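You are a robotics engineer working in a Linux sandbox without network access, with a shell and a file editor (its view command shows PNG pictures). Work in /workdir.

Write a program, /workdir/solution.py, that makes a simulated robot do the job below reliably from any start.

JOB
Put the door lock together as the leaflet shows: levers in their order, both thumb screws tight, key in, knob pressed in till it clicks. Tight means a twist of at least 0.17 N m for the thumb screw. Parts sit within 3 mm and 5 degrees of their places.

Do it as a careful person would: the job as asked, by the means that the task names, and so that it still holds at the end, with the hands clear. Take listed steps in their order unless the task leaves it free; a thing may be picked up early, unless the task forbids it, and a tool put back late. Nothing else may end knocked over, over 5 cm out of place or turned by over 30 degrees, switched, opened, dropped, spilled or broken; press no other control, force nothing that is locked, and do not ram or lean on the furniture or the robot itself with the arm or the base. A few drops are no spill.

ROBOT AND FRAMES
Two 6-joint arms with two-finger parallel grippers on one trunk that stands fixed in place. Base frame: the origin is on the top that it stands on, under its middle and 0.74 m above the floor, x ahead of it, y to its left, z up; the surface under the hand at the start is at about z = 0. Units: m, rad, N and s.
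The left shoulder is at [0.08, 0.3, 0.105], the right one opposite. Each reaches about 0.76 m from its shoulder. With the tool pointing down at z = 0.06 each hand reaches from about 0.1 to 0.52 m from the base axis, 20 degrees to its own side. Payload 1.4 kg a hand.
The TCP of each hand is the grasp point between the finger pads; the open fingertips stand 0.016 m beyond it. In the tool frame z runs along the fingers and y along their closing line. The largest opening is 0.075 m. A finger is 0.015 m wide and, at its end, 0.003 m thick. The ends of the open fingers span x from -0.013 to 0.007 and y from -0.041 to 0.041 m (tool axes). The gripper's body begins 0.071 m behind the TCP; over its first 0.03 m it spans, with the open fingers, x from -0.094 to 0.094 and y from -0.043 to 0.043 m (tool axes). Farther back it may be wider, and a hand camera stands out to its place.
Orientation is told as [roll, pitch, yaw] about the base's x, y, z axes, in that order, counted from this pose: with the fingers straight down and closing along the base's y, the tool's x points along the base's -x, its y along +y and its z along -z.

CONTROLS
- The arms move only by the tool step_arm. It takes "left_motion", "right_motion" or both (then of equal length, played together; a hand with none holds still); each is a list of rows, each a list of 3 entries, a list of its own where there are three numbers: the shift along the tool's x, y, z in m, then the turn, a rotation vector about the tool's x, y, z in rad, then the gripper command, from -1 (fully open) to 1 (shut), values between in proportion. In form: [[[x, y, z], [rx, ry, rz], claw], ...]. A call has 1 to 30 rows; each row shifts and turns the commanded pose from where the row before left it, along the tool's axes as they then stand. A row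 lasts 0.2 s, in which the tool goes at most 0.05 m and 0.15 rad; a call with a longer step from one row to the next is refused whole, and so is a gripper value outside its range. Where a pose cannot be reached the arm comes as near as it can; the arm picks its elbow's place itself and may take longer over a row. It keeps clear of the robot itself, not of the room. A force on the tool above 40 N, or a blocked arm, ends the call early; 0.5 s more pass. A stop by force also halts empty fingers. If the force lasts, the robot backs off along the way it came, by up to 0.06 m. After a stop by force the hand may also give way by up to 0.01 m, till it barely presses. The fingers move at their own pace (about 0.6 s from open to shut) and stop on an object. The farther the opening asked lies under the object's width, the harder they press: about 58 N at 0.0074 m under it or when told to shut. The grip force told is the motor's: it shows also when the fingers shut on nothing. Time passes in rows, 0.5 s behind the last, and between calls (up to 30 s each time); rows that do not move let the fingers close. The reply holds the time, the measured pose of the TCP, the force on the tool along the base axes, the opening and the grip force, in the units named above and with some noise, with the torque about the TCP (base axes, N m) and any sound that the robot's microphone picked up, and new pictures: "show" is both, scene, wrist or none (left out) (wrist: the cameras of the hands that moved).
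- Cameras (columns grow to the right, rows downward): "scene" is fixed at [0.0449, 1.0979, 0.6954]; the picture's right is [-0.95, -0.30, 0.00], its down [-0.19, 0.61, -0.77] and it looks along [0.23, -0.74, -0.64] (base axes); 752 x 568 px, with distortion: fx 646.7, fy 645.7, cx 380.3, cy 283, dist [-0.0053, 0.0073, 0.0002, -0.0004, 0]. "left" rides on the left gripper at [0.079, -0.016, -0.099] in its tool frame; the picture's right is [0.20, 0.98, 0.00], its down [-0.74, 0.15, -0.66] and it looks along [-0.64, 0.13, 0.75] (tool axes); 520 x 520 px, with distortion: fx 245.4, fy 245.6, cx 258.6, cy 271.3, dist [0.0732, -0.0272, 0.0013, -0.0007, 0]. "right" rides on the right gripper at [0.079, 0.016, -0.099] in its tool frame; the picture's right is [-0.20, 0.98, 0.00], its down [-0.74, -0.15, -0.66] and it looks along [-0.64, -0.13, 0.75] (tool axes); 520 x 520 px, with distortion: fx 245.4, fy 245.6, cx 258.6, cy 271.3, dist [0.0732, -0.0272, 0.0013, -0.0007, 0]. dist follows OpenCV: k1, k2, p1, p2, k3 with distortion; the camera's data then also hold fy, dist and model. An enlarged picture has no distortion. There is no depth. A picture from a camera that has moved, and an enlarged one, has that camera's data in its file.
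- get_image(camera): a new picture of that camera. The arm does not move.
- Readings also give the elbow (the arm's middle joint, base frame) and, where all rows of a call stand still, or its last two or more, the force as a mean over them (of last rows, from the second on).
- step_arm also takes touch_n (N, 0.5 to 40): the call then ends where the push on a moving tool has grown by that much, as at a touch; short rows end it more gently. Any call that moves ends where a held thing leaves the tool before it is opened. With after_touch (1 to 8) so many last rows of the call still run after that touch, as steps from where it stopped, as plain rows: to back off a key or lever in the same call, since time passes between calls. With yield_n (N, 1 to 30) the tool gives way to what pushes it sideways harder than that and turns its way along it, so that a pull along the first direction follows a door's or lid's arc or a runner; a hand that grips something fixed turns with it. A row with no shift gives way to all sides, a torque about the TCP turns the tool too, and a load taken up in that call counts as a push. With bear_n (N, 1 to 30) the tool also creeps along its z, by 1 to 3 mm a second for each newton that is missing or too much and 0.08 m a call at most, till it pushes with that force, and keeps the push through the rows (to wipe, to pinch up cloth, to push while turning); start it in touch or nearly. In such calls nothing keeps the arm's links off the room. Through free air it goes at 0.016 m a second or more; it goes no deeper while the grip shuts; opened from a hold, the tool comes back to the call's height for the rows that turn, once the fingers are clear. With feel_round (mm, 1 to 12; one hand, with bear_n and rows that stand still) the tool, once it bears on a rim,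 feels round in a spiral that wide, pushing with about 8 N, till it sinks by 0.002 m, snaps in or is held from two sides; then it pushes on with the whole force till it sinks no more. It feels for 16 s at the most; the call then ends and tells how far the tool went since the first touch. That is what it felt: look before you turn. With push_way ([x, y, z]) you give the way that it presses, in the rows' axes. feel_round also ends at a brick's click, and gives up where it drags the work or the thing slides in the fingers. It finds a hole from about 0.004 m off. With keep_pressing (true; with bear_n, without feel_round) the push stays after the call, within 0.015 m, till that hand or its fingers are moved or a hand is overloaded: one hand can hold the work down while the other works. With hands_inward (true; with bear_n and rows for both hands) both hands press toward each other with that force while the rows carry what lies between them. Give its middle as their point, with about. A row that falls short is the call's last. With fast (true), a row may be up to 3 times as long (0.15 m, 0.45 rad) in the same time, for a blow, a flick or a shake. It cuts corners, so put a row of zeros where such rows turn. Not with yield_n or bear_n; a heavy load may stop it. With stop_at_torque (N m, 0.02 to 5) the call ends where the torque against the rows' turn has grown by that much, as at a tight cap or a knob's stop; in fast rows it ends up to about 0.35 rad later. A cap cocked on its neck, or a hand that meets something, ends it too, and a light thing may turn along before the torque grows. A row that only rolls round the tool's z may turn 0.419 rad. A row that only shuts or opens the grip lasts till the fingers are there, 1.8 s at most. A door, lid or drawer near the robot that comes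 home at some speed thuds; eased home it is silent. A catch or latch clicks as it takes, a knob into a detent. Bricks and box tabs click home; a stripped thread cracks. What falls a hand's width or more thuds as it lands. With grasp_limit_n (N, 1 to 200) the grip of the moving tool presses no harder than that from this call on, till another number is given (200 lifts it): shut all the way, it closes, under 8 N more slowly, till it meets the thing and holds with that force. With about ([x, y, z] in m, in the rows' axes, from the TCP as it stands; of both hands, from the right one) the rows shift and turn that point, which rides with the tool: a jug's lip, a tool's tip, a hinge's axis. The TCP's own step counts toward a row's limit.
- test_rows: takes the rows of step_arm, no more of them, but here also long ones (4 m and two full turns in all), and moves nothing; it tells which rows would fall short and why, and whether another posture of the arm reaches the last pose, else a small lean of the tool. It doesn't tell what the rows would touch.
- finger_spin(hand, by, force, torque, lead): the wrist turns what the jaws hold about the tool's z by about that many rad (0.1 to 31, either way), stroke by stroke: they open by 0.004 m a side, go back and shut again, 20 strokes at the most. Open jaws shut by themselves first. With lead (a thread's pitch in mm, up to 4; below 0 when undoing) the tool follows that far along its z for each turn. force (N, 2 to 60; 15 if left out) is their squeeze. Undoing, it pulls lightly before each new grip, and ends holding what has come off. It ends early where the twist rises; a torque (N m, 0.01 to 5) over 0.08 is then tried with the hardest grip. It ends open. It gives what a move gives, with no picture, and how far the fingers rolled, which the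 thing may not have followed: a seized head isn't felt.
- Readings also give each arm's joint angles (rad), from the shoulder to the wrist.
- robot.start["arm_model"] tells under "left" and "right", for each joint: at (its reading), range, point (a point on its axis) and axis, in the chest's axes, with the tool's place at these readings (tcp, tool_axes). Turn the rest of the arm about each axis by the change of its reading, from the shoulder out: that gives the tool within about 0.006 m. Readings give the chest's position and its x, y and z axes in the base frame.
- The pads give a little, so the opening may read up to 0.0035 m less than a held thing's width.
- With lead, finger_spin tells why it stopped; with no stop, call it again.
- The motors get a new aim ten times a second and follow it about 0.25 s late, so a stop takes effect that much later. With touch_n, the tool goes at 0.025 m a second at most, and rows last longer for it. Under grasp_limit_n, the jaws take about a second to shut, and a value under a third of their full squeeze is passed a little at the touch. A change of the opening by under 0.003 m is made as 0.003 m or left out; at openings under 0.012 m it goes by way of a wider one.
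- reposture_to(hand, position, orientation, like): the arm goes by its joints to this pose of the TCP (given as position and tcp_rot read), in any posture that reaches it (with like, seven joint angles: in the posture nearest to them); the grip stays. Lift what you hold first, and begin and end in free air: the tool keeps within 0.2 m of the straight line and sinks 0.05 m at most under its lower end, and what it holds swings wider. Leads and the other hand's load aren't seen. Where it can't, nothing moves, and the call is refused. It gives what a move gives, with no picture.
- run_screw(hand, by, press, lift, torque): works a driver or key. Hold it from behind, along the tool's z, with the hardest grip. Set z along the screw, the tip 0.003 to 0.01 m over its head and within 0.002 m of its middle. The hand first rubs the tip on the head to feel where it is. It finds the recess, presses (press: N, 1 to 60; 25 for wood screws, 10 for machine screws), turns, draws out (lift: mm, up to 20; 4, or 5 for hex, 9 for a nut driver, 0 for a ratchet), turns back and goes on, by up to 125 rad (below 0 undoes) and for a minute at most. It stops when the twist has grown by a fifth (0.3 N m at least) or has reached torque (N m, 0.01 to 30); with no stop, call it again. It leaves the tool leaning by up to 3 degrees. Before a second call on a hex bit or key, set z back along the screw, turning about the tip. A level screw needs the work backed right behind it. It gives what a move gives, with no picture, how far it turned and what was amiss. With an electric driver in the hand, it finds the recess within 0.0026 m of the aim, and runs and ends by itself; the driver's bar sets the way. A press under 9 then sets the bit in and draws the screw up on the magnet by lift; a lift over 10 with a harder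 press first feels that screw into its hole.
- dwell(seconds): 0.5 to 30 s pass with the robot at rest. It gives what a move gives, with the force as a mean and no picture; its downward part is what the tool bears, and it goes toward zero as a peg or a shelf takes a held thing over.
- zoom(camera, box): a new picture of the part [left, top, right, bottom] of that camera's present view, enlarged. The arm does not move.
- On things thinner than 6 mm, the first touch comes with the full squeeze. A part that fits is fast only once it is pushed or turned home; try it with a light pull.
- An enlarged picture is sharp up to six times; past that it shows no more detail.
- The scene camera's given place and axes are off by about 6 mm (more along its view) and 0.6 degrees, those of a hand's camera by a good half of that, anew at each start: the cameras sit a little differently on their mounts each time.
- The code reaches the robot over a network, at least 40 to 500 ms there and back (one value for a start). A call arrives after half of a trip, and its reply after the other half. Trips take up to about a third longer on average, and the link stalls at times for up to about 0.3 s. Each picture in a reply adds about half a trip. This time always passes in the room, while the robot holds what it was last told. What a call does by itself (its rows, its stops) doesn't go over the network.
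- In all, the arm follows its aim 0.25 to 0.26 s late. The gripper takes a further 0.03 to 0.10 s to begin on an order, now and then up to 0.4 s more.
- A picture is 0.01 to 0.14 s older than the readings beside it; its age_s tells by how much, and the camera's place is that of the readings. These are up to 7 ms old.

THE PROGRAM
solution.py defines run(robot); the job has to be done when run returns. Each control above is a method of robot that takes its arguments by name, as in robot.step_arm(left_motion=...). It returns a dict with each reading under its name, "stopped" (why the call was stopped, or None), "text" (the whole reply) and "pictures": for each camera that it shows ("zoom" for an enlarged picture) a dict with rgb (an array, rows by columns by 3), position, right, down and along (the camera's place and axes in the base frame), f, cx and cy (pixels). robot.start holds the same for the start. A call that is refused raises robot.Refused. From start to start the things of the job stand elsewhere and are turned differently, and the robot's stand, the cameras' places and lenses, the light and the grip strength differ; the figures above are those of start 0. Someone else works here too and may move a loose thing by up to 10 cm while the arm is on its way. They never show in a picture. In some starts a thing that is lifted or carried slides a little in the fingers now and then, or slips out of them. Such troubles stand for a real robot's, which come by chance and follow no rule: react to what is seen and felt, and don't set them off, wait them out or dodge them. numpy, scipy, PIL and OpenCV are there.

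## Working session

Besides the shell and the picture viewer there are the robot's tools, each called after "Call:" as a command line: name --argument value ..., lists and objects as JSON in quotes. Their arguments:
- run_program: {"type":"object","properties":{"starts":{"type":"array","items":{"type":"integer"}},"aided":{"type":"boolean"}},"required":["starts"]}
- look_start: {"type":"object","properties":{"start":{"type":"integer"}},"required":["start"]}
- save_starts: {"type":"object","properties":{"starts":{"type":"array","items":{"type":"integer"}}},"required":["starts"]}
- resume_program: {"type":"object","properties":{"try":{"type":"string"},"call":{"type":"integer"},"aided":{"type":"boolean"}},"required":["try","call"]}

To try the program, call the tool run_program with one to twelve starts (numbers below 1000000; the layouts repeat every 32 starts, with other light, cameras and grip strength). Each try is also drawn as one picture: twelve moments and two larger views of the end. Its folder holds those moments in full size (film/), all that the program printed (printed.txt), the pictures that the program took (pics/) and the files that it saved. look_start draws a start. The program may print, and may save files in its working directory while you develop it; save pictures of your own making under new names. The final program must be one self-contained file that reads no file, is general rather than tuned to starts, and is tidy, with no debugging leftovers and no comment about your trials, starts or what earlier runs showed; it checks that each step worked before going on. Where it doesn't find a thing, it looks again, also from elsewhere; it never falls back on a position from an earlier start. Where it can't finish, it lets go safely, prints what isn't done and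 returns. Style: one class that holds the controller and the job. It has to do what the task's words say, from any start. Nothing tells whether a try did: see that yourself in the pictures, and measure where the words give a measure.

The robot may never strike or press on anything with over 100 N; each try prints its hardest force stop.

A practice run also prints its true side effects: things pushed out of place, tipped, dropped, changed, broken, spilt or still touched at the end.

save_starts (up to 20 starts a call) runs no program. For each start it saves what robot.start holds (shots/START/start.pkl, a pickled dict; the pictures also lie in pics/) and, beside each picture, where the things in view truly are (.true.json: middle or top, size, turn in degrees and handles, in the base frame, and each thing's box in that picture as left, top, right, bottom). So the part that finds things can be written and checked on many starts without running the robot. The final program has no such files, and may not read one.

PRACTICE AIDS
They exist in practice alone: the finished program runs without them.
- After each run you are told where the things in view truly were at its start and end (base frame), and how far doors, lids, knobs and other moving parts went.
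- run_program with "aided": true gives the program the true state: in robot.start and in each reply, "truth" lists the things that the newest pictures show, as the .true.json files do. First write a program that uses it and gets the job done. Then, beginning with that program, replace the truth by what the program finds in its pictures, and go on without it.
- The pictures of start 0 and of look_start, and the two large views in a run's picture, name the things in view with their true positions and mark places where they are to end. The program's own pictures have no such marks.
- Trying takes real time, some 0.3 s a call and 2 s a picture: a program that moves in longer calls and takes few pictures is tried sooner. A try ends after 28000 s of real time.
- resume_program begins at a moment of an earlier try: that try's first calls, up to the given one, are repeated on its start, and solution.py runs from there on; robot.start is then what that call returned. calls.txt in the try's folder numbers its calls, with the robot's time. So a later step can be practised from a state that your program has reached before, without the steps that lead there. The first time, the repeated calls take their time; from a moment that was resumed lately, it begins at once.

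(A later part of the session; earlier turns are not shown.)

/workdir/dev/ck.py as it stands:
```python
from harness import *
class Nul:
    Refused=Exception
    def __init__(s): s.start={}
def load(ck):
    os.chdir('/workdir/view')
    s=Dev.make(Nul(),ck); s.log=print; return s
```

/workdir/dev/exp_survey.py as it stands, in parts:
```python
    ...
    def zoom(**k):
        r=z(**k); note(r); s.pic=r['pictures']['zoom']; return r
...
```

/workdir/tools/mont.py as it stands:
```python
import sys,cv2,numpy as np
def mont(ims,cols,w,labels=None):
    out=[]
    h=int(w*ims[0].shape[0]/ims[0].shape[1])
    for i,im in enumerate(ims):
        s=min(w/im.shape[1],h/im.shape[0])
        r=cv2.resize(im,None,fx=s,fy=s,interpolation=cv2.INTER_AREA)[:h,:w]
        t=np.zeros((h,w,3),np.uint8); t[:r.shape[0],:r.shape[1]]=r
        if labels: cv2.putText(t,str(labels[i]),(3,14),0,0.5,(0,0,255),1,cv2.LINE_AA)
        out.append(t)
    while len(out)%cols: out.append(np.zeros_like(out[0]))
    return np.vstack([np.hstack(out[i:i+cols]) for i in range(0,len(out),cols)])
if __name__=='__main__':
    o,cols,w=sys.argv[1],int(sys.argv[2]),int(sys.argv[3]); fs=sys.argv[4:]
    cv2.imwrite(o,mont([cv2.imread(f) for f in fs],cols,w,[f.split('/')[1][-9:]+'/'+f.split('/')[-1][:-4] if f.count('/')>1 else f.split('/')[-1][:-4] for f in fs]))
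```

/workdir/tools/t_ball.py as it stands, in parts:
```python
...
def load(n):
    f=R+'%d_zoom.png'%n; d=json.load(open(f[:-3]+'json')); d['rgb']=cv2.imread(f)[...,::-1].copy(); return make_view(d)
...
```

```bash
cd /workdir && cat tools/far.py; cat tools/pm.py; cat tools/pics.py; cat tools/mk.py; head -c 600 runs/051_start228/calls.txt; ls runs/051_start228/pics | head; ls runs/051_start228
```

```text
"""far.py RUN...: spans of time in which the scene camera was used (parts held aslant), with counts"""
import sys,glob,json,os
for run in sys.argv[1:]:
    R='/workdir/runs/'+run
    C=[l.split() for l in open(R+'/calls.txt')]; Z=[float(c[1]) for c in C if c[3]=='zoom']
    P=sorted(glob.glob(R+'/pics/*zoom.json'),key=lambda f:int(os.path.basename(f).split('_')[0]))
    T=[t for t,f in zip(Z,P) if json.load(open(f))['position'][2]>.6]; S=[]
    for t in T:
        if S and t-S[-1][1]<32: S[-1][1]=t; S[-1][2]+=1
        else: S.append([t,t,1])
    print(run,'end',C[-1][1],' '.join('%d-%d(%d)'%tuple(s) for s in S))
"""pm.py RUN cols width t1 t2 ...: montage of the zoom pictures nearest after these times (or #N picture numbers)"""
import sys,glob,os,subprocess
R='/workdir/runs/'+sys.argv[1]
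Z=[float(c[1]) for c in (l.split() for l in open(R+'/calls.txt')) if c[3]=='zoom']
P=sorted(glob.glob(R+'/pics/*zoom.png'),key=lambda f:int(os.path.basename(f).split('_')[0]))
F=[]
for a in sys.argv[4:]:
    if a[0]=='n': F.append(next(f for f in P if int(os.path.basename(f).split('_')[0])>=int(a[1:])))
    else: F.append(next(f for t,f in zip(Z,P) if t>=float(a)))
subprocess.run(['python','/workdir/tools/mont.py','/workdir/view/m.jpg',sys.argv[2],sys.argv[3]]+F)
"""pics.py RUN t0 t1: list pictures (with the call's time) in a span of the robot's time"""
import sys,glob,json,os,re
R='/workdir/runs/'+sys.argv[1]; t0,t1=map(float,sys.argv[2:4])
calls=[l.split() for l in open(R+'/calls.txt')]
Z=[(int(c[0]),float(c[1])) for c in calls if c[3]=='zoom']
P=sorted(glob.glob(R+'/pics/*zoom.json'),key=lambda f:int(os.path.basename(f).split('_')[0]))
if len(Z)!=len(P): print('counts',len(Z),len(P))
for (n,t),f in zip(Z,P):
    if t0<=t<=t1:
        d=json.load(open(f)); p,a=d['position'],d['along']; k=-(p[2]-.02)/a[2]
        print(os.path.basename(f).split('_')[0],'c%d t%.0f cam %.0f %.0f %.0f f%.0f'%(n,t,*[v*1e3 for v in p],d['f']),end=' | ')
import glob,sys
src=''.join(open(f).read() for f in sorted(glob.glob('/workdir/src/p*.py')))
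open('/workdir/dev/lock.py','w').write(src)
if len(sys.argv)>1:
    open('/workdir/solution.py','w').write(src if sys.argv[1]=='final' else "import sys; sys.path.insert(0,'/workdir/dev')\nfrom %s import run\n"%sys.argv[1])
1 6.6 s step_arm
2 6.8 s zoom
3 7.6 s zoom
4 15.0 s step_arm
5 17.7 s step_arm
6 18.0 s zoom
7 22.9 s step_arm
8 23.1 s zoom
9 26.7 s step_arm
10 26.9 s zoom
11 34.0 s step_arm
12 34.2 s zoom
13 38.4 s step_arm
14 38.6 s zoom
15 43.6 s step_arm
16 43.8 s zoom
17 47.1 s step_arm
18 47.3 s zoom
19 50.3 s step_arm
20 50.5 s zoom
21 54.0 s step_arm
22 54.3 s zoom
23 59.0 s step_arm
24 59.2 s zoom
25 64.1 s step_arm
26 64.3 s zoom
27 67.6 s step_arm
28 67.8 s zoom
29 70.9 s step_arm
30 71.2 s zoom
31 75.9 s step_arm
32 76.1 s zoom
33 76.8 s zoom
34 80.5 s step_arm
35 80.7 s zoom
36 81.4 s zoom
37 9000_left.json
000_left.png
000_right.json
000_right.png
000_scene.json
000_scene.png
003_zoom.json
003_zoom.png
004_zoom.json
004_zoom.png
calls.txt
film
film.png
pics
printed.txt
solution.py
```

```bash
cd /workdir && cat > tools/aim.py <<'E'
"""aim.py RUN t0 t1 [x y r]: pictures with the point they look at"""
import sys,glob,json,os
import numpy as np
R='/workdir/runs/'+sys.argv[1]; t0,t1=map(float,sys.argv[2:4])
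calls=[l.split() for l in open(R+'/calls.txt')]
Z=[(int(c[0]),float(c[1])) for c in calls if c[3]=='zoom']
P=sorted(glob.glob(R+'/pics/*zoom.json'),key=lambda f:int(os.path.basename(f).split('_')[0]))
for (n,t),f in zip(Z,P):
    if t0<=t<=t1:
        d=json.load(open(f)); p,a=np.array(d['position']),np.array(d['along'])
        w=d.get('width',2*d['cx'])
        from PIL import Image
        W,H=Image.open(f[:-4]+'png').size
        ray=a+np.array(d['right'])*(W/2-d['cx'])/d['f']+np.array(d['down'])*(H/2-d['cy'])/d['f']
        g=p-ray*(p[2]-.01)/ray[2]
        if len(sys.argv)>4 and np.hypot(g[0]-float(sys.argv[4]),g[1]-float(sys.argv[5]))>float(sys.argv[6]): continue
        print(os.path.basename(f).split('_')[0],'c%d t%.0f at %.0f %.0f h%.0f f%.0f'%(n,t,g[0]*1e3,g[1]*1e3,p[2]*1e3,d['f']),end=' | ')
E
python tools/aim.py 051_start228 0 1400; echo; echo; python tools/aim.py 051_start228 1400 4000 0.521 0.138 0.07
```

```text
003 c2 t7 at 356 294 h301 f358 | 004 c3 t8 at 356 399 h301 f565 | 008 c6 t18 at 336 246 h258 f450 | 011 c8 t23 at 350 241 h257 f649 | 013 c10 t27 at 339 250 h260 f456 | 016 c12 t34 at 335 244 h270 f536 | 018 c14 t39 at 453 350 h322 f383 | 021 c16 t44 at 206 59 h321 f379 | 023 c18 t47 at 435 58 h322 f383 | 026 c20 t50 at 417 273 h317 f380 | 028 c22 t54 at 259 251 h320 f349 | 031 c24 t59 at 256 456 h260 f305 | 034 c26 t64 at 433 419 h324 f382 | 036 c28 t68 at 448 634 h330 f380 | 039 c30 t71 at 213 648 h328 f382 | 041 c32 t76 at 322 572 h233 f390 | 043 c33 t77 at 309 571 h233 f627 | 045 c35 t81 at 333 551 h241 f386 | 046 c36 t81 at 308 565 h241 f612 | 050 c38 t96 at 496 99 h238 f380 | 051 c39 t96 at 525 138 h238 f902 | 055 c42 t105 at 530 180 h233 f378 | 056 c43 t106 at 525 143 h233 f927 | 059 c45 t117 at 405 523 h221 f374 | 060 c46 t118 at 430 510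 h221 f487 | 063 c48 t124 at 474 505 h237 f384 | 064 c49 t125 at 438 504 h238 f503 | 067 c51 t139 at 498 33 h238 f384 | 068 c52 t139 at 470 65 h238 f444 | 070 c54 t144 at 456 36 h199 f381 | 071 c55 t144 at 456 59 h199 f450 | 074 c57 t157 at 268 87 h232 f388 | 075 c58 t157 at 254 53 h232 f717 | 077 c60 t162 at 290 76 h236 f385 | 078 c61 t163 at 261 60 h236 f601 | 081 c63 t178 at 271 511 h229 f381 | 082 c64 t179 at 262 483 h229 f932 | 084 c66 t184 at 295 458 h236 f380 | 085 c67 t185 at 265 477 h235 f926 | 088 c69 t196 at 121 89 h230 f382 | 089 c70 t196 at 102 116 h230 f926 | 091 c72 t201 at 140 129 h236 f383 | 092 c73 t202 at 111 115 h236 f933 | 096 c76 t214 at 396 660 h232 f382 | 097 c77 t215 at 423 640 h232 f926 | 101 c80 t223 at 456 622 h230 f373 | 102 c81 t224 at 430 636 h230 f912 | 105 c83 t234 at 343 77 h232 f375 | 106 c84 t235 at 310 55 h232 f661 | 108 c86 t239 at 343 77 h238 f386 | 109 c87 t240 at 316 61 h238 f612 | 112 c89 t256 at 228 91 h234 f383 | 113 c90 t257 at 218 26 h234 f521 | 115 c92 t262 at 196 2 h230 f381 | 116 c93 t262 at 209 23 h230 f460 | 119 c95 t281 at 248 629 h236 f388 | 120 c96 t282 at 221 609 h236 f478 | 122 c98 t288 at 175 601 h230 f385 | 123 c99 t289 at 203 599 h229 f513 | 127 c102 t308 at 205 159 h233 f383 | 128 c103 t309 at 207 159 h232 f1002 | 130 c105 t315 at 236 178 h229 f380 | 131 c106 t316 at 211 164 h229 f888 | 134 c108 t326 at 308 338 h232 f388 | 135 c109 t327 at 322 315 h232 f1044 | 137 c111 t331 at 330 285 h232 f384 | 138 c112 t331 at 318 311 h231 f932 | 140 c114 t342 at 176 266 h230 f345 | 141 c115 t344 at 122 280 h230 f856 | 146 c119 t350 at 175 269 h234 f350 | 147 c120 t351 at 124 281 h234 f878 | 149 c122 t354 at 369 386 h232 f378 | 150 c123 t355 at 343 421 h232 f827 | 152 c125 t361 at 337 449 h229 f385 | 153 c126 t362 at 337 422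 h229 f882 | 156 c128 t366 at 459 756 h208 f389 | 158 c130 t368 at 459 756 h210 f387 | 160 c132 t372 at 209 377 h229 f386 | 162 c134 t375 at 214 382 h230 f383 | 164 c136 t379 at 172 352 h230 f347 | 166 c138 t381 at 171 349 h228 f348 | 169 c140 t386 at 379 632 h236 f382 | 171 c142 t388 at 379 631 h238 f383 | 173 c144 t392 at 502 756 h298 f483 | 175 c146 t395 at 503 756 h294 f477 | 177 c148 t398 at 237 524 h237 f381 | 179 c150 t401 at 237 525 h236 f380 | 182 c152 t408 at 421 529 h174 f252 | 183 c153 t408 at 433 501 h174 f488 | 188 c158 t420 at 432 504 h140 f430 | 203 c172 t451 at 329 257 h181 f342 | 204 c173 t452 at 350 271 h181 f452 | 208 c176 t457 at 330 259 h170 f419 | 209 c177 t457 at 330 259 h170 f420 | 212 c180 t462 at 329 259 h164 f414 | 214 c182 t465 at 329 258 h164 f414 | 216 c184 t468 at 329 258 h164 f414 | 218 c186 t471 at 329 259 h164 f414 | 220 c188 t474 at 329 258 h164 f413 | 221 c189 t474 at 330 259 h164 f413 | 223 c191 t476 at 328 259 h157 f403 | 226 c194 t481 at 328 259 h150 f394 | 231 c198 t486 at 328 259 h141 f382 | 235 c202 t492 at 327 259 h138 f376 | 239 c206 t497 at 327 260 h138 f381 | 244 c211 t504 at 328 257 h169 f429 | 245 c212 t504 at 328 260 h169 f426 | 248 c214 t513 at 507 168 h322 f380 | 250 c216 t517 at 517 165 h234 f384 | 251 c217 t517 at 523 132 h234 f941 | 253 c219 t521 at 504 149 h239 f388 | 254 c220 t522 at 517 131 h240 f960 | 256 c222 t532 at 485 234 h236 f389 | 257 c223 t533 at 500 226 h236 f946 | 259 c225 t537 at 509 260 h226 f380 | 260 c226 t538 at 509 235 h226 f926 | 263 c228 t554 at 349 132 h232 f382 | 264 c229 t555 at 326 68 h232 f554 | 266 c231 t559 at 306 78 h236 f382 | 267 c232 t560 at 292 55 h236 f665 | 269 c234 t582 at 595 132 h256 f301 | 272 c236 t586 at 581 242 h310 f373 | 274 c238 t589 at 453 243 h318 f382 | 276 c240 t594 at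 522 168 h232 f384 | 277 c241 t594 at 522 132 h232 f963 | 279 c243 t599 at 503 152 h236 f386 | 280 c244 t599 at 516 132 h236 f946 | 282 c246 t612 at 254 487 h229 f389 | 283 c247 t613 at 262 475 h229 f974 | 286 c249 t621 at 514 250 h228 f378 | 288 c251 t623 at 514 249 h229 f379 | 290 c253 t626 at 469 344 h228 f378 | 292 c255 t628 at 470 343 h228 f380 | 294 c257 t632 at 347 125 h229 f381 | 295 c258 t633 at 323 61 h229 f585 | 297 c260 t636 at 327 84 h234 f386 | 298 c261 t637 at 314 62 h234 f618 | 301 c263 t660 at 209 54 h328 f384 | 303 c265 t665 at 417 274 h319 f380 | 305 c267 t669 at 252 248 h330 f353 | 307 c269 t673 at 184 517 h260 f312 | 309 c271 t676 at 413 485 h319 f379 | 311 c273 t681 at 401 667 h325 f389 | 313 c275 t684 at 151 665 h321 f383 | 315 c277 t689 at 277 596 h226 f381 | 316 c278 t690 at 305 539 h226 f825 | 318 c280 t694 at 276 534 h234 f377 | 319 c281 t695 at 308 530 h234 f920 | 322 c283 t706 at 246 476 h235 f384 | 323 c284 t706 at 259 473 h235 f938 | 325 c286 t714 at 254 593 h236 f383 | 326 c287 t715 at 292 581 h236 f859 | 328 c289 t732 at 119 611 h233 f383 | 329 c290 t732 at 148 613 h233 f754 | 332 c292 t736 at 111 619 h232 f384 | 333 c293 t737 at 141 617 h232 f732 | 336 c296 t765 at 224 211 h232 f380 | 337 c297 t766 at 197 198 h232 f954 | 340 c299 t779 at 361 634 h241 f384 | 341 c300 t780 at 346 595 h241 f774 | 343 c302 t789 at 489 110 h240 f391 | 344 c303 t790 at 527 138 h240 f930 | 346 c305 t794 at 504 137 h240 f386 | 347 c306 t794 at 523 150 h240 f952 | 349 c308 t811 at 512 113 h318 f377 | 351 c310 t815 at 516 104 h237 f388 | 352 c311 t816 at 525 140 h237 f921 | 355 c313 t820 at 503 133 h243 f386 | 356 c314 t821 at 524 148 h243 f946 | 358 c316 t832 at 313 18 h236 f374 | 359 c317 t833 at 311 63 h235 f652 | 361 c319 t837 at 291 32 h234 f387 | 362 c320 t837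 at 304 53 h234 f665 | 364 c322 t857 at 513 184 h236 f384 | 365 c323 t858 at 506 231 h236 f890 | 367 c325 t862 at 491 208 h239 f380 | 368 c326 t863 at 506 236 h240 f939 | 372 c329 t878 at 596 127 h267 f314 | 375 c332 t882 at 580 242 h313 f375 | 377 c334 t886 at 454 241 h320 f383 | 379 c336 t890 at 557 158 h234 f385 | 380 c337 t891 at 524 132 h235 f896 | 382 c339 t895 at 508 149 h238 f389 | 383 c340 t896 at 518 132 h238 f960 | 385 c342 t906 at 483 168 h228 f376 | 386 c343 t907 at 521 136 h228 f891 | 388 c345 t911 at 530 165 h235 f391 | 389 c346 t911 at 529 143 h235 f939 | 391 c348 t922 at 512 246 h230 f383 | 393 c349 t923 at 503 218 h230 f926 | 395 c351 t926 at 482 232 h236 f385 | 396 c352 t927 at 495 210 h236 f946 | 398 c354 t930 at 494 140 h227 f371 | 399 c355 t931 at 524 134 h227 f889 | 401 c357 t935 at 527 169 h237 f391 | 402 c358 t936 at 527 144 h237 f953 | 404 c360 t947 at 214 59 h323 f378 | 406 c362 t952 at 417 279 h317 f376 | 408 c364 t956 at 257 254 h332 f350 | 410 c366 t960 at 183 515 h258 f311 | 412 c368 t964 at 412 483 h319 f380 | 414 c370 t968 at 403 669 h327 f391 | 417 c372 t971 at 150 664 h322 f383 | 419 c374 t977 at 486 153 h233 f383 | 420 c375 t978 at 522 135 h233 f916 | 422 c377 t982 at 526 172 h233 f387 | 423 c378 t983 at 526 145 h233 f939 | 425 c380 t994 at 406 127 h228 f375 | 427 c382 t996 at 409 128 h230 f377 | 429 c384 t1002 at 160 606 h238 f383 | 430 c385 t1002 at 161 532 h238 f542 | 432 c387 t1006 at 198 528 h242 f389 | 433 c388 t1007 at 169 528 h241 f593 | 435 c390 t1018 at 219 209 h232 f384 | 436 c391 t1019 at 196 198 h232 f961 | 439 c393 t1032 at 310 603 h236 f384 | 440 c394 t1032 at 291 556 h236 f771 | 442 c396 t1038 at 270 580 h232 f390 | 443 c397 t1039 at 285 557 h232 f776 | 445 c399 t1060 at 294 592 h228 f384 | 446 c400 t1061 at 324 559 h228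 f622 | 448 c402 t1067 at 354 538 h232 f380 | 449 c403 t1068 at 330 553 h232 f642 | 451 c405 t1080 at 358 633 h234 f381 | 452 c406 t1081 at 373 662 h234 f503 | 455 c408 t1089 at 343 679 h236 f396 | 456 c409 t1089 at 360 668 h236 f468 | 458 c411 t1096 at 252 490 h227 f382 | 459 c412 t1097 at 262 475 h227 f966 | 461 c414 t1102 at 290 482 h232 f384 | 462 c415 t1103 at 266 469 h232 f939 | 464 c417 t1127 at 165 312 h209 f307 | 465 c418 t1128 at 118 289 h209 f758 | 467 c420 t1133 at 128 243 h205 f353 | 468 c421 t1134 at 126 297 h204 f881 | 470 c423 t1145 at 509 170 h317 f375 | 473 c425 t1149 at 516 167 h233 f382 | 474 c426 t1150 at 524 132 h233 f934 | 476 c428 t1153 at 505 151 h237 f386 | 477 c429 t1154 at 518 131 h237 f953 | 479 c431 t1165 at 485 235 h234 f389 | 480 c432 t1166 at 501 227 h234 f939 | 482 c434 t1170 at 510 262 h224 f378 | 483 c435 t1170 at 509 234 h224 f914 | 485 c437 t1184 at 459 249 h230 f381 | 487 c439 t1186 at 455 247 h231 f381 | 489 c441 t1190 at 596 130 h263 f310 | 491 c443 t1193 at 582 240 h315 f378 | 493 c445 t1196 at 453 239 h319 f383 | 495 c447 t1201 at 555 159 h234 f387 | 496 c448 t1202 at 520 133 h234 f890 | 498 c450 t1206 at 503 154 h233 f383 | 499 c451 t1207 at 517 131 h233 f939 | 502 c453 t1216 at 489 229 h235 f391 | 503 c454 t1217 at 500 226 h235 f952 | 505 c456 t1221 at 510 256 h221 f378 | 506 c457 t1222 at 510 234 h221 f919 | 508 c459 t1238 at 277 487 h233 f389 | 509 c460 t1239 at 264 484 h233 f1003 | 511 c462 t1244 at 292 463 h235 f383 | 512 c463 t1245 at 268 478 h235 f946 | 514 c465 t1273 at 431 73 h235 f384 | 515 c466 t1274 at 426 41 h235 f472 | 517 c468 t1278 at 452 71 h228 f378 | 518 c469 t1279 at 437 50 h228 f447 | 521 c471 t1281 at 498 140 h234 f384 | 522 c472 t1282 at 523 132 h234 f1045 | 524 c474 t1286 at 502 149 h234 f384 | 525 c475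 t1287 at 516 126 h234 f912 | 527 c477 t1298 at 449 321 h230 f382 | 529 c479 t1300 at 451 320 h231 f382 | 531 c481 t1305 at 204 54 h324 f386 | 533 c483 t1311 at 417 274 h318 f379 | 535 c485 t1314 at 243 284 h331 f350 | 537 c487 t1319 at 119 458 h256 f308 | 539 c489 t1322 at 393 473 h314 f372 | 541 c491 t1326 at 397 668 h322 f383 | 543 c493 t1329 at 150 663 h324 f386 | 545 c495 t1335 at 281 614 h232 f386 | 546 c496 t1336 at 285 567 h232 f760 | 548 c498 t1341 at 315 547 h210 f386 | 549 c499 t1342 at 287 561 h210 f815 | 552 c501 t1375 at 486 105 h232 f384 | 553 c502 t1376 at 526 138 h232 f880 | 555 c504 t1380 at 500 129 h234 f373 | 556 c505 t1380 at 529 148 h235 f913 | 558 c507 t1394 at 244 94 h232 f373 | 559 c508 t1394 at 191 82 h232 f820 | 561 c510 t1400 at 175 53 h234 f386 | 562 c511 t1400 at 190 79 h234 f864 | 

596 c544 t1511 at 525 170 h320 f381 | 598 c546 t1515 at 525 156 h234 f386 | 599 c547 t1515 at 518 134 h234 f939 | 601 c549 t1519 at 521 169 h232 f387 | 602 c550 t1519 at 520 143 h232 f926 | 623 c570 t1568 at 558 159 h233 f385 | 624 c571 t1568 at 522 133 h233 f896 | 626 c573 t1573 at 505 151 h237 f387 | 627 c574 t1573 at 518 131 h237 f953 | 629 c576 t1582 at 481 171 h226 f373 | 630 c577 t1583 at 523 137 h226 f892 | 632 c579 t1587 at 531 169 h233 f387 | 633 c580 t1588 at 532 144 h234 f940 | 635 c582 t1597 at 519 146 h232 f382 | 636 c583 t1598 at 526 132 h232 f981 | 638 c585 t1602 at 505 145 h239 f388 | 639 c586 t1603 at 518 127 h239 f960 | 663 c609 t1666 at 484 149 h239 f392 | 664 c610 t1667 at 523 135 h239 f943 | 666 c612 t1671 at 527 175 h235 f387 | 667 c613 t1672 at 526 144 h235 f947 | 719 c663 t1845 at 506 167 h319 f380 | 721 c665 t1848 at 494 163 h232 f377 | 722 c666 t1849 at 525 136 h232 f915 | 724 c668 t1853 at 532 165 h229 f383 | 725 c669 t1854 at 530 143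 h228 f926 | 737 c681 t1901 at 589 128 h260 f306 | 744 c688 t1914 at 539 86 h266 f356 | 746 c690 t1918 at 504 160 h231 f379 | 747 c691 t1918 at 523 132 h231 f954 | 749 c693 t1922 at 508 139 h243 f396 | 750 c694 t1923 at 519 124 h243 f960 | 765 c708 t1964 at 527 104 h242 f390 | 766 c709 t1965 at 529 142 h242 f921 | 768 c711 t1968 at 504 133 h240 f383 | 769 c712 t1969 at 529 148 h240 f940 | 771 c714 t1979 at 494 197 h237 f381 | 774 c717 t1984 at 506 192 h229 f384 | 791 c734 t2020 at 480 151 h233 f380 | 792 c735 t2021 at 523 135 h232 f911 | 794 c737 t2024 at 526 173 h232 f386 | 795 c738 t2025 at 526 146 h233 f940 | 845 c786 t2186 at 524 165 h323 f386 | 847 c788 t2190 at 522 155 h233 f388 | 848 c789 t2191 at 520 137 h233 f974 | 850 c791 t2194 at 523 171 h233 f389 | 851 c792 t2195 at 522 147 h233 f946 | 871 c812 t2239 at 531 81 h263 f356 | 873 c814 t2243 at 558 167 h231 f379 | 874 c815 t2244 at 521 132 h231 f878 | 876 c817 t2248 at 498 160 h224 f363 | 877 c818 t2248 at 518 125 h224 f889 | 879 c820 t2258 at 488 168 h228 f376 | 880 c821 t2259 at 522 136 h228 f903 | 882 c823 t2262 at 531 168 h230 f385 | 883 c824 t2263 at 530 143 h230 f926 | 886 c826 t2272 at 519 145 h230 f383 | 887 c827 t2273 at 526 134 h230 f981 | 889 c829 t2277 at 502 151 h235 f382 | 890 c830 t2278 at 517 126 h235 f940 | 930 c870 t2386 at 487 102 h235 f384 | 931 c871 t2387 at 526 137 h235 f898 | 933 c873 t2391 at 498 129 h236 f374 | 934 c874 t2392 at 530 148 h236 f920 | 964 c903 t2486 at 525 172 h321 f382 | 966 c905 t2490 at 530 160 h233 f388 | 967 c906 t2490 at 522 104 h233 f588 | 969 c908 t2494 at 492 133 h222 f358 | 970 c909 t2495 at 513 95 h222 f599 | 991 c929 t2542 at 555 154 h233 f389 | 992 c930 t2543 at 523 132 h233 f908 | 994 c932 t2547 at 504 154 h234 f382 | 995 c933 t2548 at 518 131 h234 f940 | 997 c935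 t2557 at 481 172 h225 f368 | 998 c936 t2558 at 523 136 h225 f880 | 1000 c938 t2562 at 530 165 h238 f394 | 1001 c939 t2562 at 529 144 h238 f946 | 1009 c947 t2580 at 494 142 h226 f371 | 1010 c948 t2581 at 525 135 h226 f884 | 1012 c950 t2585 at 527 166 h238 f394 | 1013 c951 t2586 at 528 144 h237 f953 | 1039 c976 t2669 at 488 154 h238 f391 | 1040 c977 t2670 at 523 134 h238 f936 | 1042 c979 t2674 at 533 167 h228 f383 | 1043 c980 t2675 at 530 144 h228 f932 | 1080 c1017 t2808 at 512 165 h323 f382 | 1083 c1019 t2812 at 517 166 h230 f379 | 1084 c1020 t2813 at 524 133 h230 f927 | 1086 c1022 t2816 at 503 153 h235 f384 | 1087 c1023 t2817 at 516 131 h235 f946 | 1105 c1041 t2864 at 530 168 h231 f385 | 1106 c1042 t2864 at 517 128 h231 f524 | 1108 c1044 t2868 at 497 152 h233 f382 | 1109 c1045 t2869 at 511 128 h233 f529 | 1128 c1064 t2928 at 485 126 h232 f387 | 1167 c1102 t3051 at 473 163 h236 f389 | 1168 c1103 t3052 at 522 134 h236 f927 | 1170 c1105 t3056 at 525 171 h237 f394 | 1171 c1106 t3056 at 525 146 h236 f946 | 1209 c1143 t3156 at 506 170 h317 f374 | 1211 c1145 t3160 at 517 165 h233 f383 | 1212 c1146 t3161 at 524 132 h233 f934 | 1214 c1148 t3164 at 502 155 h231 f379 | 1215 c1149 t3165 at 517 130 h231 f926 | 1227 c1161 t3211 at 590 125 h261 f307 | 1233 c1167 t3223 at 529 80 h301 f354 | 1235 c1169 t3227 at 515 186 h230 f382 | 1236 c1170 t3228 at 524 132 h230 f880 | 1238 c1172 t3231 at 504 153 h232 f377 | 1239 c1173 t3232 at 520 125 h232 f934 | 1259 c1193 t3295 at 486 138 h230 f385 | 1260 c1194 t3296 at 528 134 h230 f1025 | 1263 c1196 t3300 at 498 151 h233 f381 | 1264 c1197 t3300 at 515 125 h234 f913 | 1280 c1213 t3341 at 487 149 h241 f396 | 1281 c1214 t3342 at 522 134 h241 f950 | 1283 c1216 t3346 at 525 168 h235 f391 | 1284 c1217 t3346 at 525 145 h235 f946 | 
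```

```bash
cd /workdir && python tools/pm.py 051_start228 3 420 n51 n56 n251 n254 n248 n257; cat src/p2_parts.py
```

```text
# ---------------------------------------------------------------- the lock, its board and the hand

PILLARS = ((-58, -2), (52, 2))
SPINDLE, KEYHOLE = (-20, 26), (-5, -41)
EYE = np.array([*KEYHOLE, 28.5]) * MM  # where the key passes through the cover
TABLE = -12 * MM
TIP = 16 * MM
LEAFLET = pose((-0.08, 0.18, -0.009), turn(-29 * DEG * X))  # about where its near lower corner stands


def tipped(roll, pitch):
    return turn(Y * pitch * DEG) @ turn(X * roll * DEG)


def case_solids():
    solids = [prism(rect(-75.75, 75.75, -51.8, 51.8), 0, 27), prism(rect(-72, 72, -48.1, 48.1), 7, 27, cut=True),
              prism(rect(72, 75.75, 14.2, 37.8), 7, 27, cut=True), prism(rect(72, 75.75, -34.7, -9.3), 7, 27, cut=True),
              lathe([(8.2, 4), (8.2, 7)], SPINDLE, cut=True), lathe([(4, 4), (4, 7)], KEYHOLE, cut=True),
              lathe([(7, 7), (7, 10.2), (2.95, 10.2), (2.95, 24.6), (1.9, 26.6)], (-55, -22)),
              *post(18, -22, 2.95, 2.95, 7, 25.2, 26.5, 1.3)]
    for at in PILLARS:
        solids += [lathe([(5.9, 7), (5.9, 26.15)], at), lathe([(2.9, 10), (2.9, 26.15)], at, cut=True)]
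    for y in (18.4, 33.6):
        solids += [prism(rect(21, 29, y - 2.95, y + 2.95), 7, 16.6), prism(rect(-72, -60.2, y - 1.5, y + 1.5), 7, 14.5)]
    return solids


def latch_solids():
    return [prism(rect(-67.5, -5.2, -20.8, 20.8), 0, 11.9), prism(rect(-63.3, -10.5, -17.25, 17.25), 0, 11.9, cut=True),
            prism(rect(-5.2, 33.4, -3.8, 3.8), 0, 11.9),
            prism([(33.4, -10.7), (55.2, -10.7), (67.2, 8), (67.2, 10.7), (33.4, 10.7)], 0, 18.8)]


def follower_solids():
    return [lathe([(7.5, 0), (7.5, 3), (8.95, 3), (8.95, 22.8), (7.45, 22.8), (7.45, 26.8), (6.6, 28)]),
            prism(rect(-4.33, 4.33, -4.33, 4.33), 0, 28, cut=True),
            prism(rect(-16.9, -12.5, -13.9, 13.9), 3.1, 14.9), prism(rect(-12.5, -5, -4.05, 4.05), 3.1, 14.9)]


def spring_solids():
    return [lathe([(5.5, -11.7), (5.5, 11.7)])]  # the full turns; the wire's ends stand out by 1.3 more


def dead_bolt_solids():
    return [prism(rect(-62.5, 25.1, -11.9, 11.9), 0, 3.85), prism(rect(25.1, 62.3, -11.9, 11.9), 0, 18.9),
            prism(rect(-13.2, -2.6, -3.77, 3.77), 0, 3.85, cut=True)]


def lever_solids(belly, notch):
    def corner(x, y, start):
        return [(x + 4.9 * np.cos(a), y + 4.9 * np.sin(a)) for a in (start + np.linspace(0, 90, 5)) * DEG]

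    ring = (corner(-45.1, -6.1, 180) + [(-10.4, -11), (-0.3, belly), (17.8, belly), (26, -11)]
            + corner(45.1, -6.1, 270) + corner(45.1, 6.1, 0) + corner(-45.1, 6.1, 90))
    return [prism(ring, 0, 4.35), lathe([(3.65, 0), (3.65, 4.35)], (-41, 0), cut=True),
            prism(rect(24.4, 39.4, -4.15, 4.15), 0, 4.35, cut=True),
            prism(rect(39, 45, notch - 2.07, notch + 2.07), 0, 4.35, cut=True)]


def cover_solids():
    x, y = KEYHOLE
    return [prism(rect(-75.8, 75.8, -51.8, 51.8), 0, 3), lathe([(14.8, 3), (14.8, 15)], SPINDLE),
            lathe([(8.9, 0), (8.9, 15)], SPINDLE, cut=True), lathe([(3.9, 0), (3.9, 3)], KEYHOLE, cut=True),
            prism(rect(-18.5, x, y - 2.35, y + 2.35), 0, 3, cut=True),
            *(lathe([(3.5, 0), (3.5, 3)], at, cut=True) for at in PILLARS)]


def screw_solids():
    return [lathe([(2.5, 0), (2.5, 11.2), (11.35, 11.2), (11.35, 23.4), (9.9, 25)])]


def key_solids():
    a = np.linspace(0, 2 * np.pi, 300)
    return [lathe([(3, 0), (3, 51)]), prism(rect(-12.5, -2, -1.7, 1.7), 4, 20),
            wire(np.c_[10.65 * np.sin(a), 0 * a, 62 - 10.65 * np.cos(a)], 2.4)]


def knob_solids():
    ball = [(23 * np.cos(a), 67 + 17.7 * np.sin(a)) for a in np.linspace(-65, 85, 16) * DEG]
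    return [prism(rect(-2.8, 2.8, -2.8, 2.8), 0, 2, top=rect(-4, 4, -4, 4)), prism(rect(-4, 4, -4, 4), 2, 36),
            lathe([(12, 36), (12, 38), (8.4, 41), (8.4, 50.9)] + ball)]


def leaning_keys():
    """Poses of the key in the keyhole with its tip on the case's floor, beside the recess."""
    axes = np.array([tipped(roll, pitch) for roll in range(-10, 11, 5) for pitch in range(-35, 26, 5)])
    return pose(EYE - 21.5 * MM * axes[:, :, 2] / axes[:, 2:, 2], axes)


def board_shapes():
    """The board, the battens round the case and the rests for the parts."""
    blocks = [(-400, 400, -165, 165, -12, 0), (-50, 50, 53, 63, 0, 6), (-50, 50, -63, -53, 0, 6), (77, 87, -20, 20, 0, 6),
              (-87, -77, -20, 20, 0, 6), (-262, -232, 11, 19, 0, 3), (168, 178, 60, 130, 0, 12), (246, 256, 60, 130, 0, 12)]
    blocks += [(x - 5, x + 5, y - 8, y + 8, 0, 9) for x in (159, 202) for y in (-20, -75, -130)]
    rests = [[prism(rect(-184, -140, -3, 33), 0, 4), lathe([(8.2, 0), (8.2, 4)], (-162, 15), cut=True)],
             [prism(rect(-362, -334, 1, 29), 0, 40), prism(rect(-352.8, -343.2, 10.2, 19.8), 0, 40, cut=True)],
             [prism(rect(-105, -15, -137, -113), 0, 14),
              *(lathe([(3.2, 0), (3.2, 14)], (x, -125), cut=True) for x in (-91, -29))],
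             [prism(rect(36, 76, -137, -113), 0, 28), lathe([(4, 0), (4, 28)], (56, -125), cut=True),
              prism(rect(42, 56, -127.4, -122.6), 0, 28, cut=True)]]
    return [block(*size) for size in blocks] + [build(solids, pitch=2, cell=0.8) for solids in rests]


FINGER = np.array([(16, -5.7, 5.7, 0, 2.9), (-11, -29.2, 6.3, 0.76, 7.3), (-40, -54.3, 6.6, 2.5, 19),
                   (-54, -80, 7, 3, 26), (-71, -95, 7, 3, 30)])  # z, then x from .. to, then y from .. to


def finger_shape(side):
    rings = [rect(x0, x1, side * y0, side * y1) for _, x0, x1, y0, y1 in FINGER]
    shape = build([prism(rings[i + 1], FINGER[i + 1, 0], FINGER[i, 0], top=rings[i]) for i in range(4)], cell=0.8)
    plain = shape.edge[:, 2] > -36 * MM
    shape.edge, shape.way = shape.edge[plain], shape.way[plain]
    return shape


@lru_cache
def hand_points(opening):
    """Points (m) on the fingers, the gripper's body and the camera in the tool's frame, with the room each needs."""
    points = []
    for z in (16, 14, 11.5, 9, 6, 3, 0, -4, -8, -13, -19, -26, -34, -43, -54, -64):
        x0, x1, y0, y1 = (np.interp(-z, -FINGER[:, 0], column) for column in FINGER.T[1:])
        for x in np.linspace(x0, x1, 5 if z > -10 else 7):
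            points += [(x, side * (opening / MM / 2 + y), z, (16 - z) / 14) for y in (y0, y1) for side in (-1, 1)]
    points += [(x, y, z, 8) for x in np.linspace(-93, 7, 8) for y in np.linspace(-43, 43, 7) for z in (-72, -98)]
    points += [(x, -16, -99, 20) for x in (30, 55, 79)] + [(-82, 0, -110, 20), (-44, 0, -125, 38)]
    return np.array(points) * MM


def pinch(point, across, width, depth, cost=0.0, turns=(0,)):
    """Grips across a point from all round, the fingertips so far past it: the tool's pose, the width and a cost."""
    start = pose(np.array(point) * MM, np.c_[np.cross(across, -Z), across, -Z])
    grips = [spun(a * DEG * Z) @ start @ spun(flip * Z) @ spun(lean * DEG * Y) @ pose((depth * MM - TIP) * Z)
             for a in turns for flip in (0, np.pi) for lean in np.arange(0, 360, 9)]
    return [(grip, width * MM, cost) for grip in grips]


def stays(shape, rest):
    """Whether a shape stays as it is when it is put down this way up."""
    points = shape.tree.data @ rest.T
    low = points[:, 2].min()
    return norm(np.ptp(points[points[:, 2] < low + MM], axis=0)) > (rest @ shape.middle)[2] - low


def make_part(solids, seat, sill, rests, grips, fold=1, hue=None, level=False, clear=0.3, proud=0, lead=0):
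    """A part of the lock.

    seat: its place; sill: how far above that it enters its closest fit; proud: how far it stands out when merely set in;
    lead: how far it is kept ahead of its place above the sill, and drawn back below it; rests: how it can lie (roll, pitch);
    fold: its symmetry; level: its edges do not tell its height and tilt; clear: the merit from which a sight of it counts.
    """
    shape = build(solids)
    grips = [(grip, width, cost) for grip, width, cost in grips
             if distance(shape, carry(grip, hand_points(round(width + 3 * MM, 3))[:, :3]), MM).min() > 0.6 * MM]
    grips, widths, costs = (np.array(each) for each in zip(*grips))
    count, rests = min(fold, 48), [tipped(*rest) for rest in rests]
    return NS(shape=shape, seat=pose(np.array(seat) * MM), sill=sill * MM, proud=proud * MM, lead=lead * MM * X,
              rests=rests, steady=[rest for rest in rests if stays(shape, rest)], homes=[],
              grips=grips, widths=widths, costs=costs, fold=fold, turns=spun(np.outer(np.arange(count) * 2 * np.pi / count, Z)),
              hue=hue, sway=np.array([1, 1, 1e-4, 0.005, 0.005, 1]) ** level, clear=clear, sure=1.2 * clear)


def lock_parts():
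    """The parts in the order of the leaflet."""
    flat, sides, half = [(0, 0), (180, 0)], [(90, 0), (-90, 0)], np.arange(0, 180, 10)

    grips = [grip for x in (10, 14, 18, 22) for depth in (3, 0)
             for grip in pinch((x, 0, 6), Y, 7.6, depth, abs(x - 14) / 20 + (3 - depth) / 3)]
    grips += pinch((43, 0, 9), Y, 21.4, 3, 1.5) + pinch((-14, 0, 6), Y, 41.6, 2, 1.5)
    parts = {'latch bolt': make_part(latch_solids(), (24.7, 26, 7), 20, [(0, 0), (180, -4)], grips, hue=38)}

    grips = pinch((0, 0, 16), Y, 17.9, 4, 0, half) + pinch((0, 0, 20), Y, 17.9, 3.5, 0.5, half)
    grips += pinch((-4, 0, 10), X, 25.9, 3, 0.8)
    parts['follower'] = make_part(follower_solids(), (*SPINDLE, 4), 3, flat + [(0, -90), (90, 15), (-90, 15)], grips, hue=22)

    grips = [grip for z in (0, 6) for depth in (3.5, 1.8) for grip in pinch((0, 0, z), Y, 11, depth, z / 2 + (3.5 - depth) / 2)]
    grips += [(pose(axes=tipped(0, -90) @ turn(Z * 90 * DEG)) @ g, w, c) for g, w, c in pinch(0 * Z, Y, 26, 3, 3)[:1]]
    spring = parts['spring'] = make_part(spring_solids(), (-57.5, 26, 12.5), 20, [(0, 90)], grips, np.inf,
                                         level=True, clear=0.19, proud=2, lead=2.5)
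    spring.seat[:3, :3] = tipped(0, 90)
    spring.turns = np.vstack([spring.turns, spun(np.pi * Y) @ spring.turns])

    grips = [grip for x in (32, 36) for depth in (3.5, 0) for grip in pinch((x, 0, 9.5), Y, 23.8, depth, (3.5 - depth) / 5)]
    grips += pinch((43.7, 0, 11.5), X, 37.2, 3, 1) + pinch((17, 0, 2), Y, 23.8, 1.2, 2) + pinch((46, 0, 9.5), Y, 23.8, 3.5, 1)
    parts['dead bolt'] = make_part(dead_bolt_solids(), (26.7, -22, 7), 20, [(0, 0), (180, -9)] + sides, grips)

    grips = pinch((-18, 0, 2.2), Y, 22, 3.7) + pinch((-18, 0, 2.2), Y, 22, 1.4, 1)
    levers = ('brass', -9.5, -2.08, 10.9, 38), ('copper', -8, 0, 15.3, 23), ('blue', -6.5, 2.08, 19.6, 214)
    for name, belly, notch, z, hue in levers:
        parts[name + ' lever'] = make_part(lever_solids(belly, notch), (-14, -22, z), 26 - z, flat, grips, hue=hue, proud=1)

    grips = [(pose(np.r_[SPINDLE, 0] * MM) @ g, w, c) for a in range(-45, 46, 15)
             for g, w, c in pinch((0, 0, 9), turn(Z * (37.6 + a) * DEG) @ Y, 29.6, 4, (a / 40) ** 2)]
    parts['cover'] = make_part(cover_solids(), (0, 0, 27), 3, [(0, 0)], grips)

    grips = pinch((0, 0, 18), Y, 22.7, 4)
    for name, at in zip(('first screw', 'second screw'), PILLARS):
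        parts[name] = make_part(screw_solids(), (*at, 18.8), 9, flat + [(0, 90), (0, 70), (0, 52)], grips, np.inf,
                                hue=38, clear=0.27, proud=4.7)

    grips = pinch((0, 0, 62), Y, 4.8, 8) + pinch((0, 0, 62), X, 26.1, 1.5, 1)
    key = parts['key'] = make_part(key_solids(), (KEYHOLE[0] - 0.5, KEYHOLE[1], 4), 26, sides, grips, clear=0.25)
    key.homes = [pose((0.056, -0.125, 0), tipped(roll, pitch)) for roll in (-2, 2) for pitch in (-4, 2)]  # in its rest

    grips = pinch((0, 0, 67), Y, 46, 9, 0, half[:9]) + pinch((0, 0, 22), Y, 9, 4, 4)
    parts['knob'] = make_part(knob_solids(), (*SPINDLE, 6), 26, [(0, 73), (0, 88), (0, 0)], grips, 4, proud=4)
    parts['knob'].shape.ball = 67 * MM * Z, np.array((23, 23, 17.7)) * MM
    return parts
```

View /workdir/view/m.jpg

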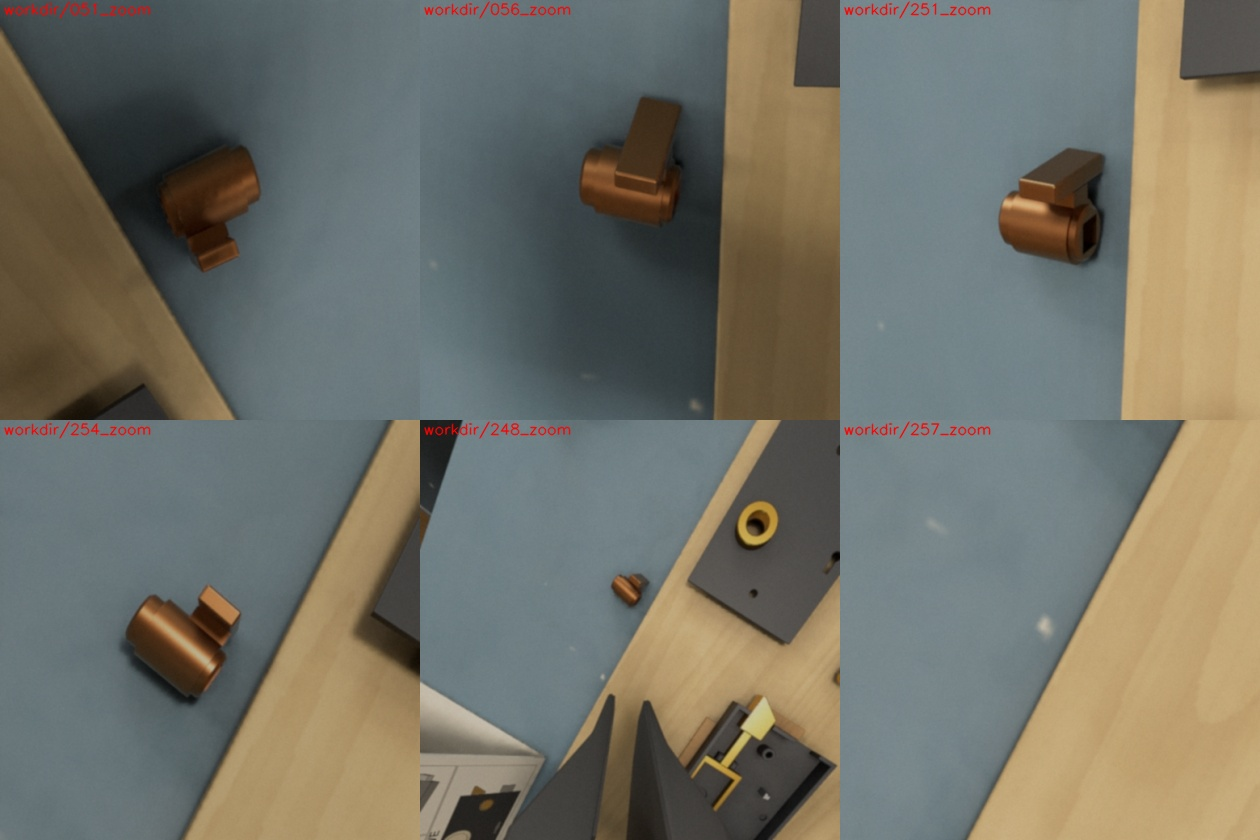

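```bash
cd /workdir && cat tools/t_plan.py; cat tools/t_ball.py | head -60; ls shots | head -50; cat tools/t_id.py
```

```text
import sys; sys.path.insert(0,'/workdir/dev')
from ck import *
s=load('/workdir/'+sys.argv[1]); s.keep=lambda *a:0; s.limits[2,0]=STRETCHED; s.allowed=lambda p:True
for n in sys.argv[2:]:
    print(pp(s.things[n][1])); s.plan(n,0)
import sys,json,glob,os; sys.path.insert(0,'/workdir/dev')
from lock import *
from d import draw
np.set_printoptions(precision=1,suppress=True,linewidth=250)
R='/workdir/runs/050_start179/pics/'; K=lock_parts()['knob']; fingers=[finger_shape(s) for s in (1,-1)]
M=np.array([[0.20,0.98,0],[-0.74,0.15,-0.66],[-0.64,0.13,0.75]]); mount=pose((.079,-.016,-.099),squared_up(M.T))
def load(n):
    f=R+'%d_zoom.png'%n; d=json.load(open(f[:-3]+'json')); d['rgb']=cv2.imread(f)[...,::-1].copy(); return make_view(d)
ims=[]
for a,b in ((950,955),(966,971),(1091,1096),(1556,1560)):
    v=load(a); g=cv2.GaussianBlur(v.rgb[...,0].astype(float)-v.rgb[...,2],(0,0),9); h=g.shape[0]; m=g[:int(h*.62)]>.5*g[:int(h*.62)].max()
    L=ndimage.label(m)[0]; y,x=ndimage.center_of_mass(L==L[h*42//100,h*54//100]); r=np.sqrt((L==L[h*42//100,h*54//100]).sum()/np.pi)
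    ray=unit(v.pose[:3,:3]@np.r_[(np.array([x,y])-v.centre)/v.f,1]); c=v.pose[:3,3]+ray*(v.pose[2,3]-.022)/-ray[2]
    best=None
    for head in (85,95,105):
        Rm=turn(Z*head*DEG)@turn(-Y*73*DEG); p=pose(c-Rm@(0,0,.067),Rm)
        f=track(v,K.shape,p,(8,8,8),(2,2,3),[]); best=f if best is None or f.score>best.score else best
    w=load(b); T=w.pose@inv(mount); hand=[(f,T@pose(s*.03*Y)) for f,s in zip(fingers,(1,-1))]
    f2=track(w,K.shape,best.pose,(3,3,1.5),(2,2,3),hand); f3=track(w,K.shape,best.pose,(5,5,5),(2,2,3),hand)
    print(a,'%.2f n%d'%(best.score,best.count),carry(best.pose,.067*Z)*1e3,b,'%.2f n%d'%(f2.score,f2.count),(carry(f2.pose,.067*Z)-carry(best.pose,.067*Z))*1e3,'loose %.2f'%f3.score,(carry(f3.pose,.067*Z)-carry(best.pose,.067*Z))*1e3)
    ims+=[cv2.resize(draw(u,[(K.shape,p)],[],scale=1,gamma=.7),(380,380)) for u,p in ((v,best.pose),(w,f2.pose))]
cv2.imwrite('/workdir/view/m.jpg',np.vstack([np.hstack(ims[i:i+4]) for i in range(0,8,4)]))
0
1
10
11
12
13
14
15
16
17
18
19
2
20
21
22
23
24
25
26
27
28
29
3
30
31
4
5
6
7
8
9
import os; os.environ['OMP_NUM_THREADS']=os.environ['OPENBLAS_NUM_THREADS']='1'
import sys; sys.path.insert(0,'/workdir/dev')
from d import *
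from multiprocessing import Pool
cv2.setNumThreads(1)
only=[a for a in sys.argv[1:] if not a.isdigit()]
def one(st):
    D=survey(st); s=D.s; out=[]; C=[v for v in D.views if v.tag=='close']
    for V in zip(C[::2],C[1::2]):
        v=V[0]; name=NAMES[v.thing['name']]
        if only and not any(o in name for o in only): continue
        c=carry(D.W,v.thing['centre']); s.gap=v.gap; t=time.time()
        F=s.identify(V,np.r_[c[:2]+.004,.01])
        if not F: out.append((st,name,'NOFIT',np.hstack([draw(v) for v in V]),None)); continue
        f=F[0]; sh=s.parts[f.name].shape; d=(carry(f.pose,sh.middle)-c)*1e3
        im=np.hstack([cv2.resize(draw(v,[(sh,f.pose)],scale=2,rad=22,crop=90),(300,300),interpolation=cv2.INTER_AREA) for v in V])
        g=next((g for g in F if g.name!=f.name),NS(name='-',merit=0,worth=0)); tilt=np.degrees(np.arccos(f.pose[2,2])); dt=tilt-(v.thing['tilt'] if name!='spring' else 90)
        dy=(np.degrees(np.arctan2(f.pose[1,0],f.pose[0,0]))-(v.thing['yaw']+90)+180)%360-180
        good=f.name==name and norm(d)<6 and abs(dt)<8 and (abs(dy)<6 or name in('spring','first screw','knob') or tilt>30)
        out.append((st,name,'ok' if good else 'BAD',im,(f.name,round(f.merit,2),g.name,round(g.merit,2),d.round(),round(dt),round(dy)),f.merit,g.worth/f.worth,d,hue_at(v,sh,f.pose,s.hand_in(v)),time.time()-t,dt))
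    return out
if __name__=='__main__':
    R=sum(Pool(2).map(one,[int(a) for a in sys.argv[1:] if a.isdigit()] or [32,33,36,42,45,49,62],1),[])
    bad=[r for r in R if r[2]!='ok']
    for r in bad: print(r[:3],r[4])
    for n in NAMES.values():
        G=[r for r in R if r[1]==n and r[2]=='ok']
        if G: print(n,len(G),'merit',np.percentile([r[5] for r in G],(0,50)),'next',np.percentile([r[6] for r in G],(50,100)),'err',np.abs([r[7] for r in G]).max(0).round(1),'tilt %.0f'%max(abs(r[10]) for r in G),'hue',[r[8] and int(r[8]) for r in G] if 'lever' in n else '','t %.0f'%np.mean([r[9] for r in G]))
    show=(bad or R)[:12]; save(mont([r[3] for r in show],3,500,['%d %s'%r[:2] for r in show]))
```

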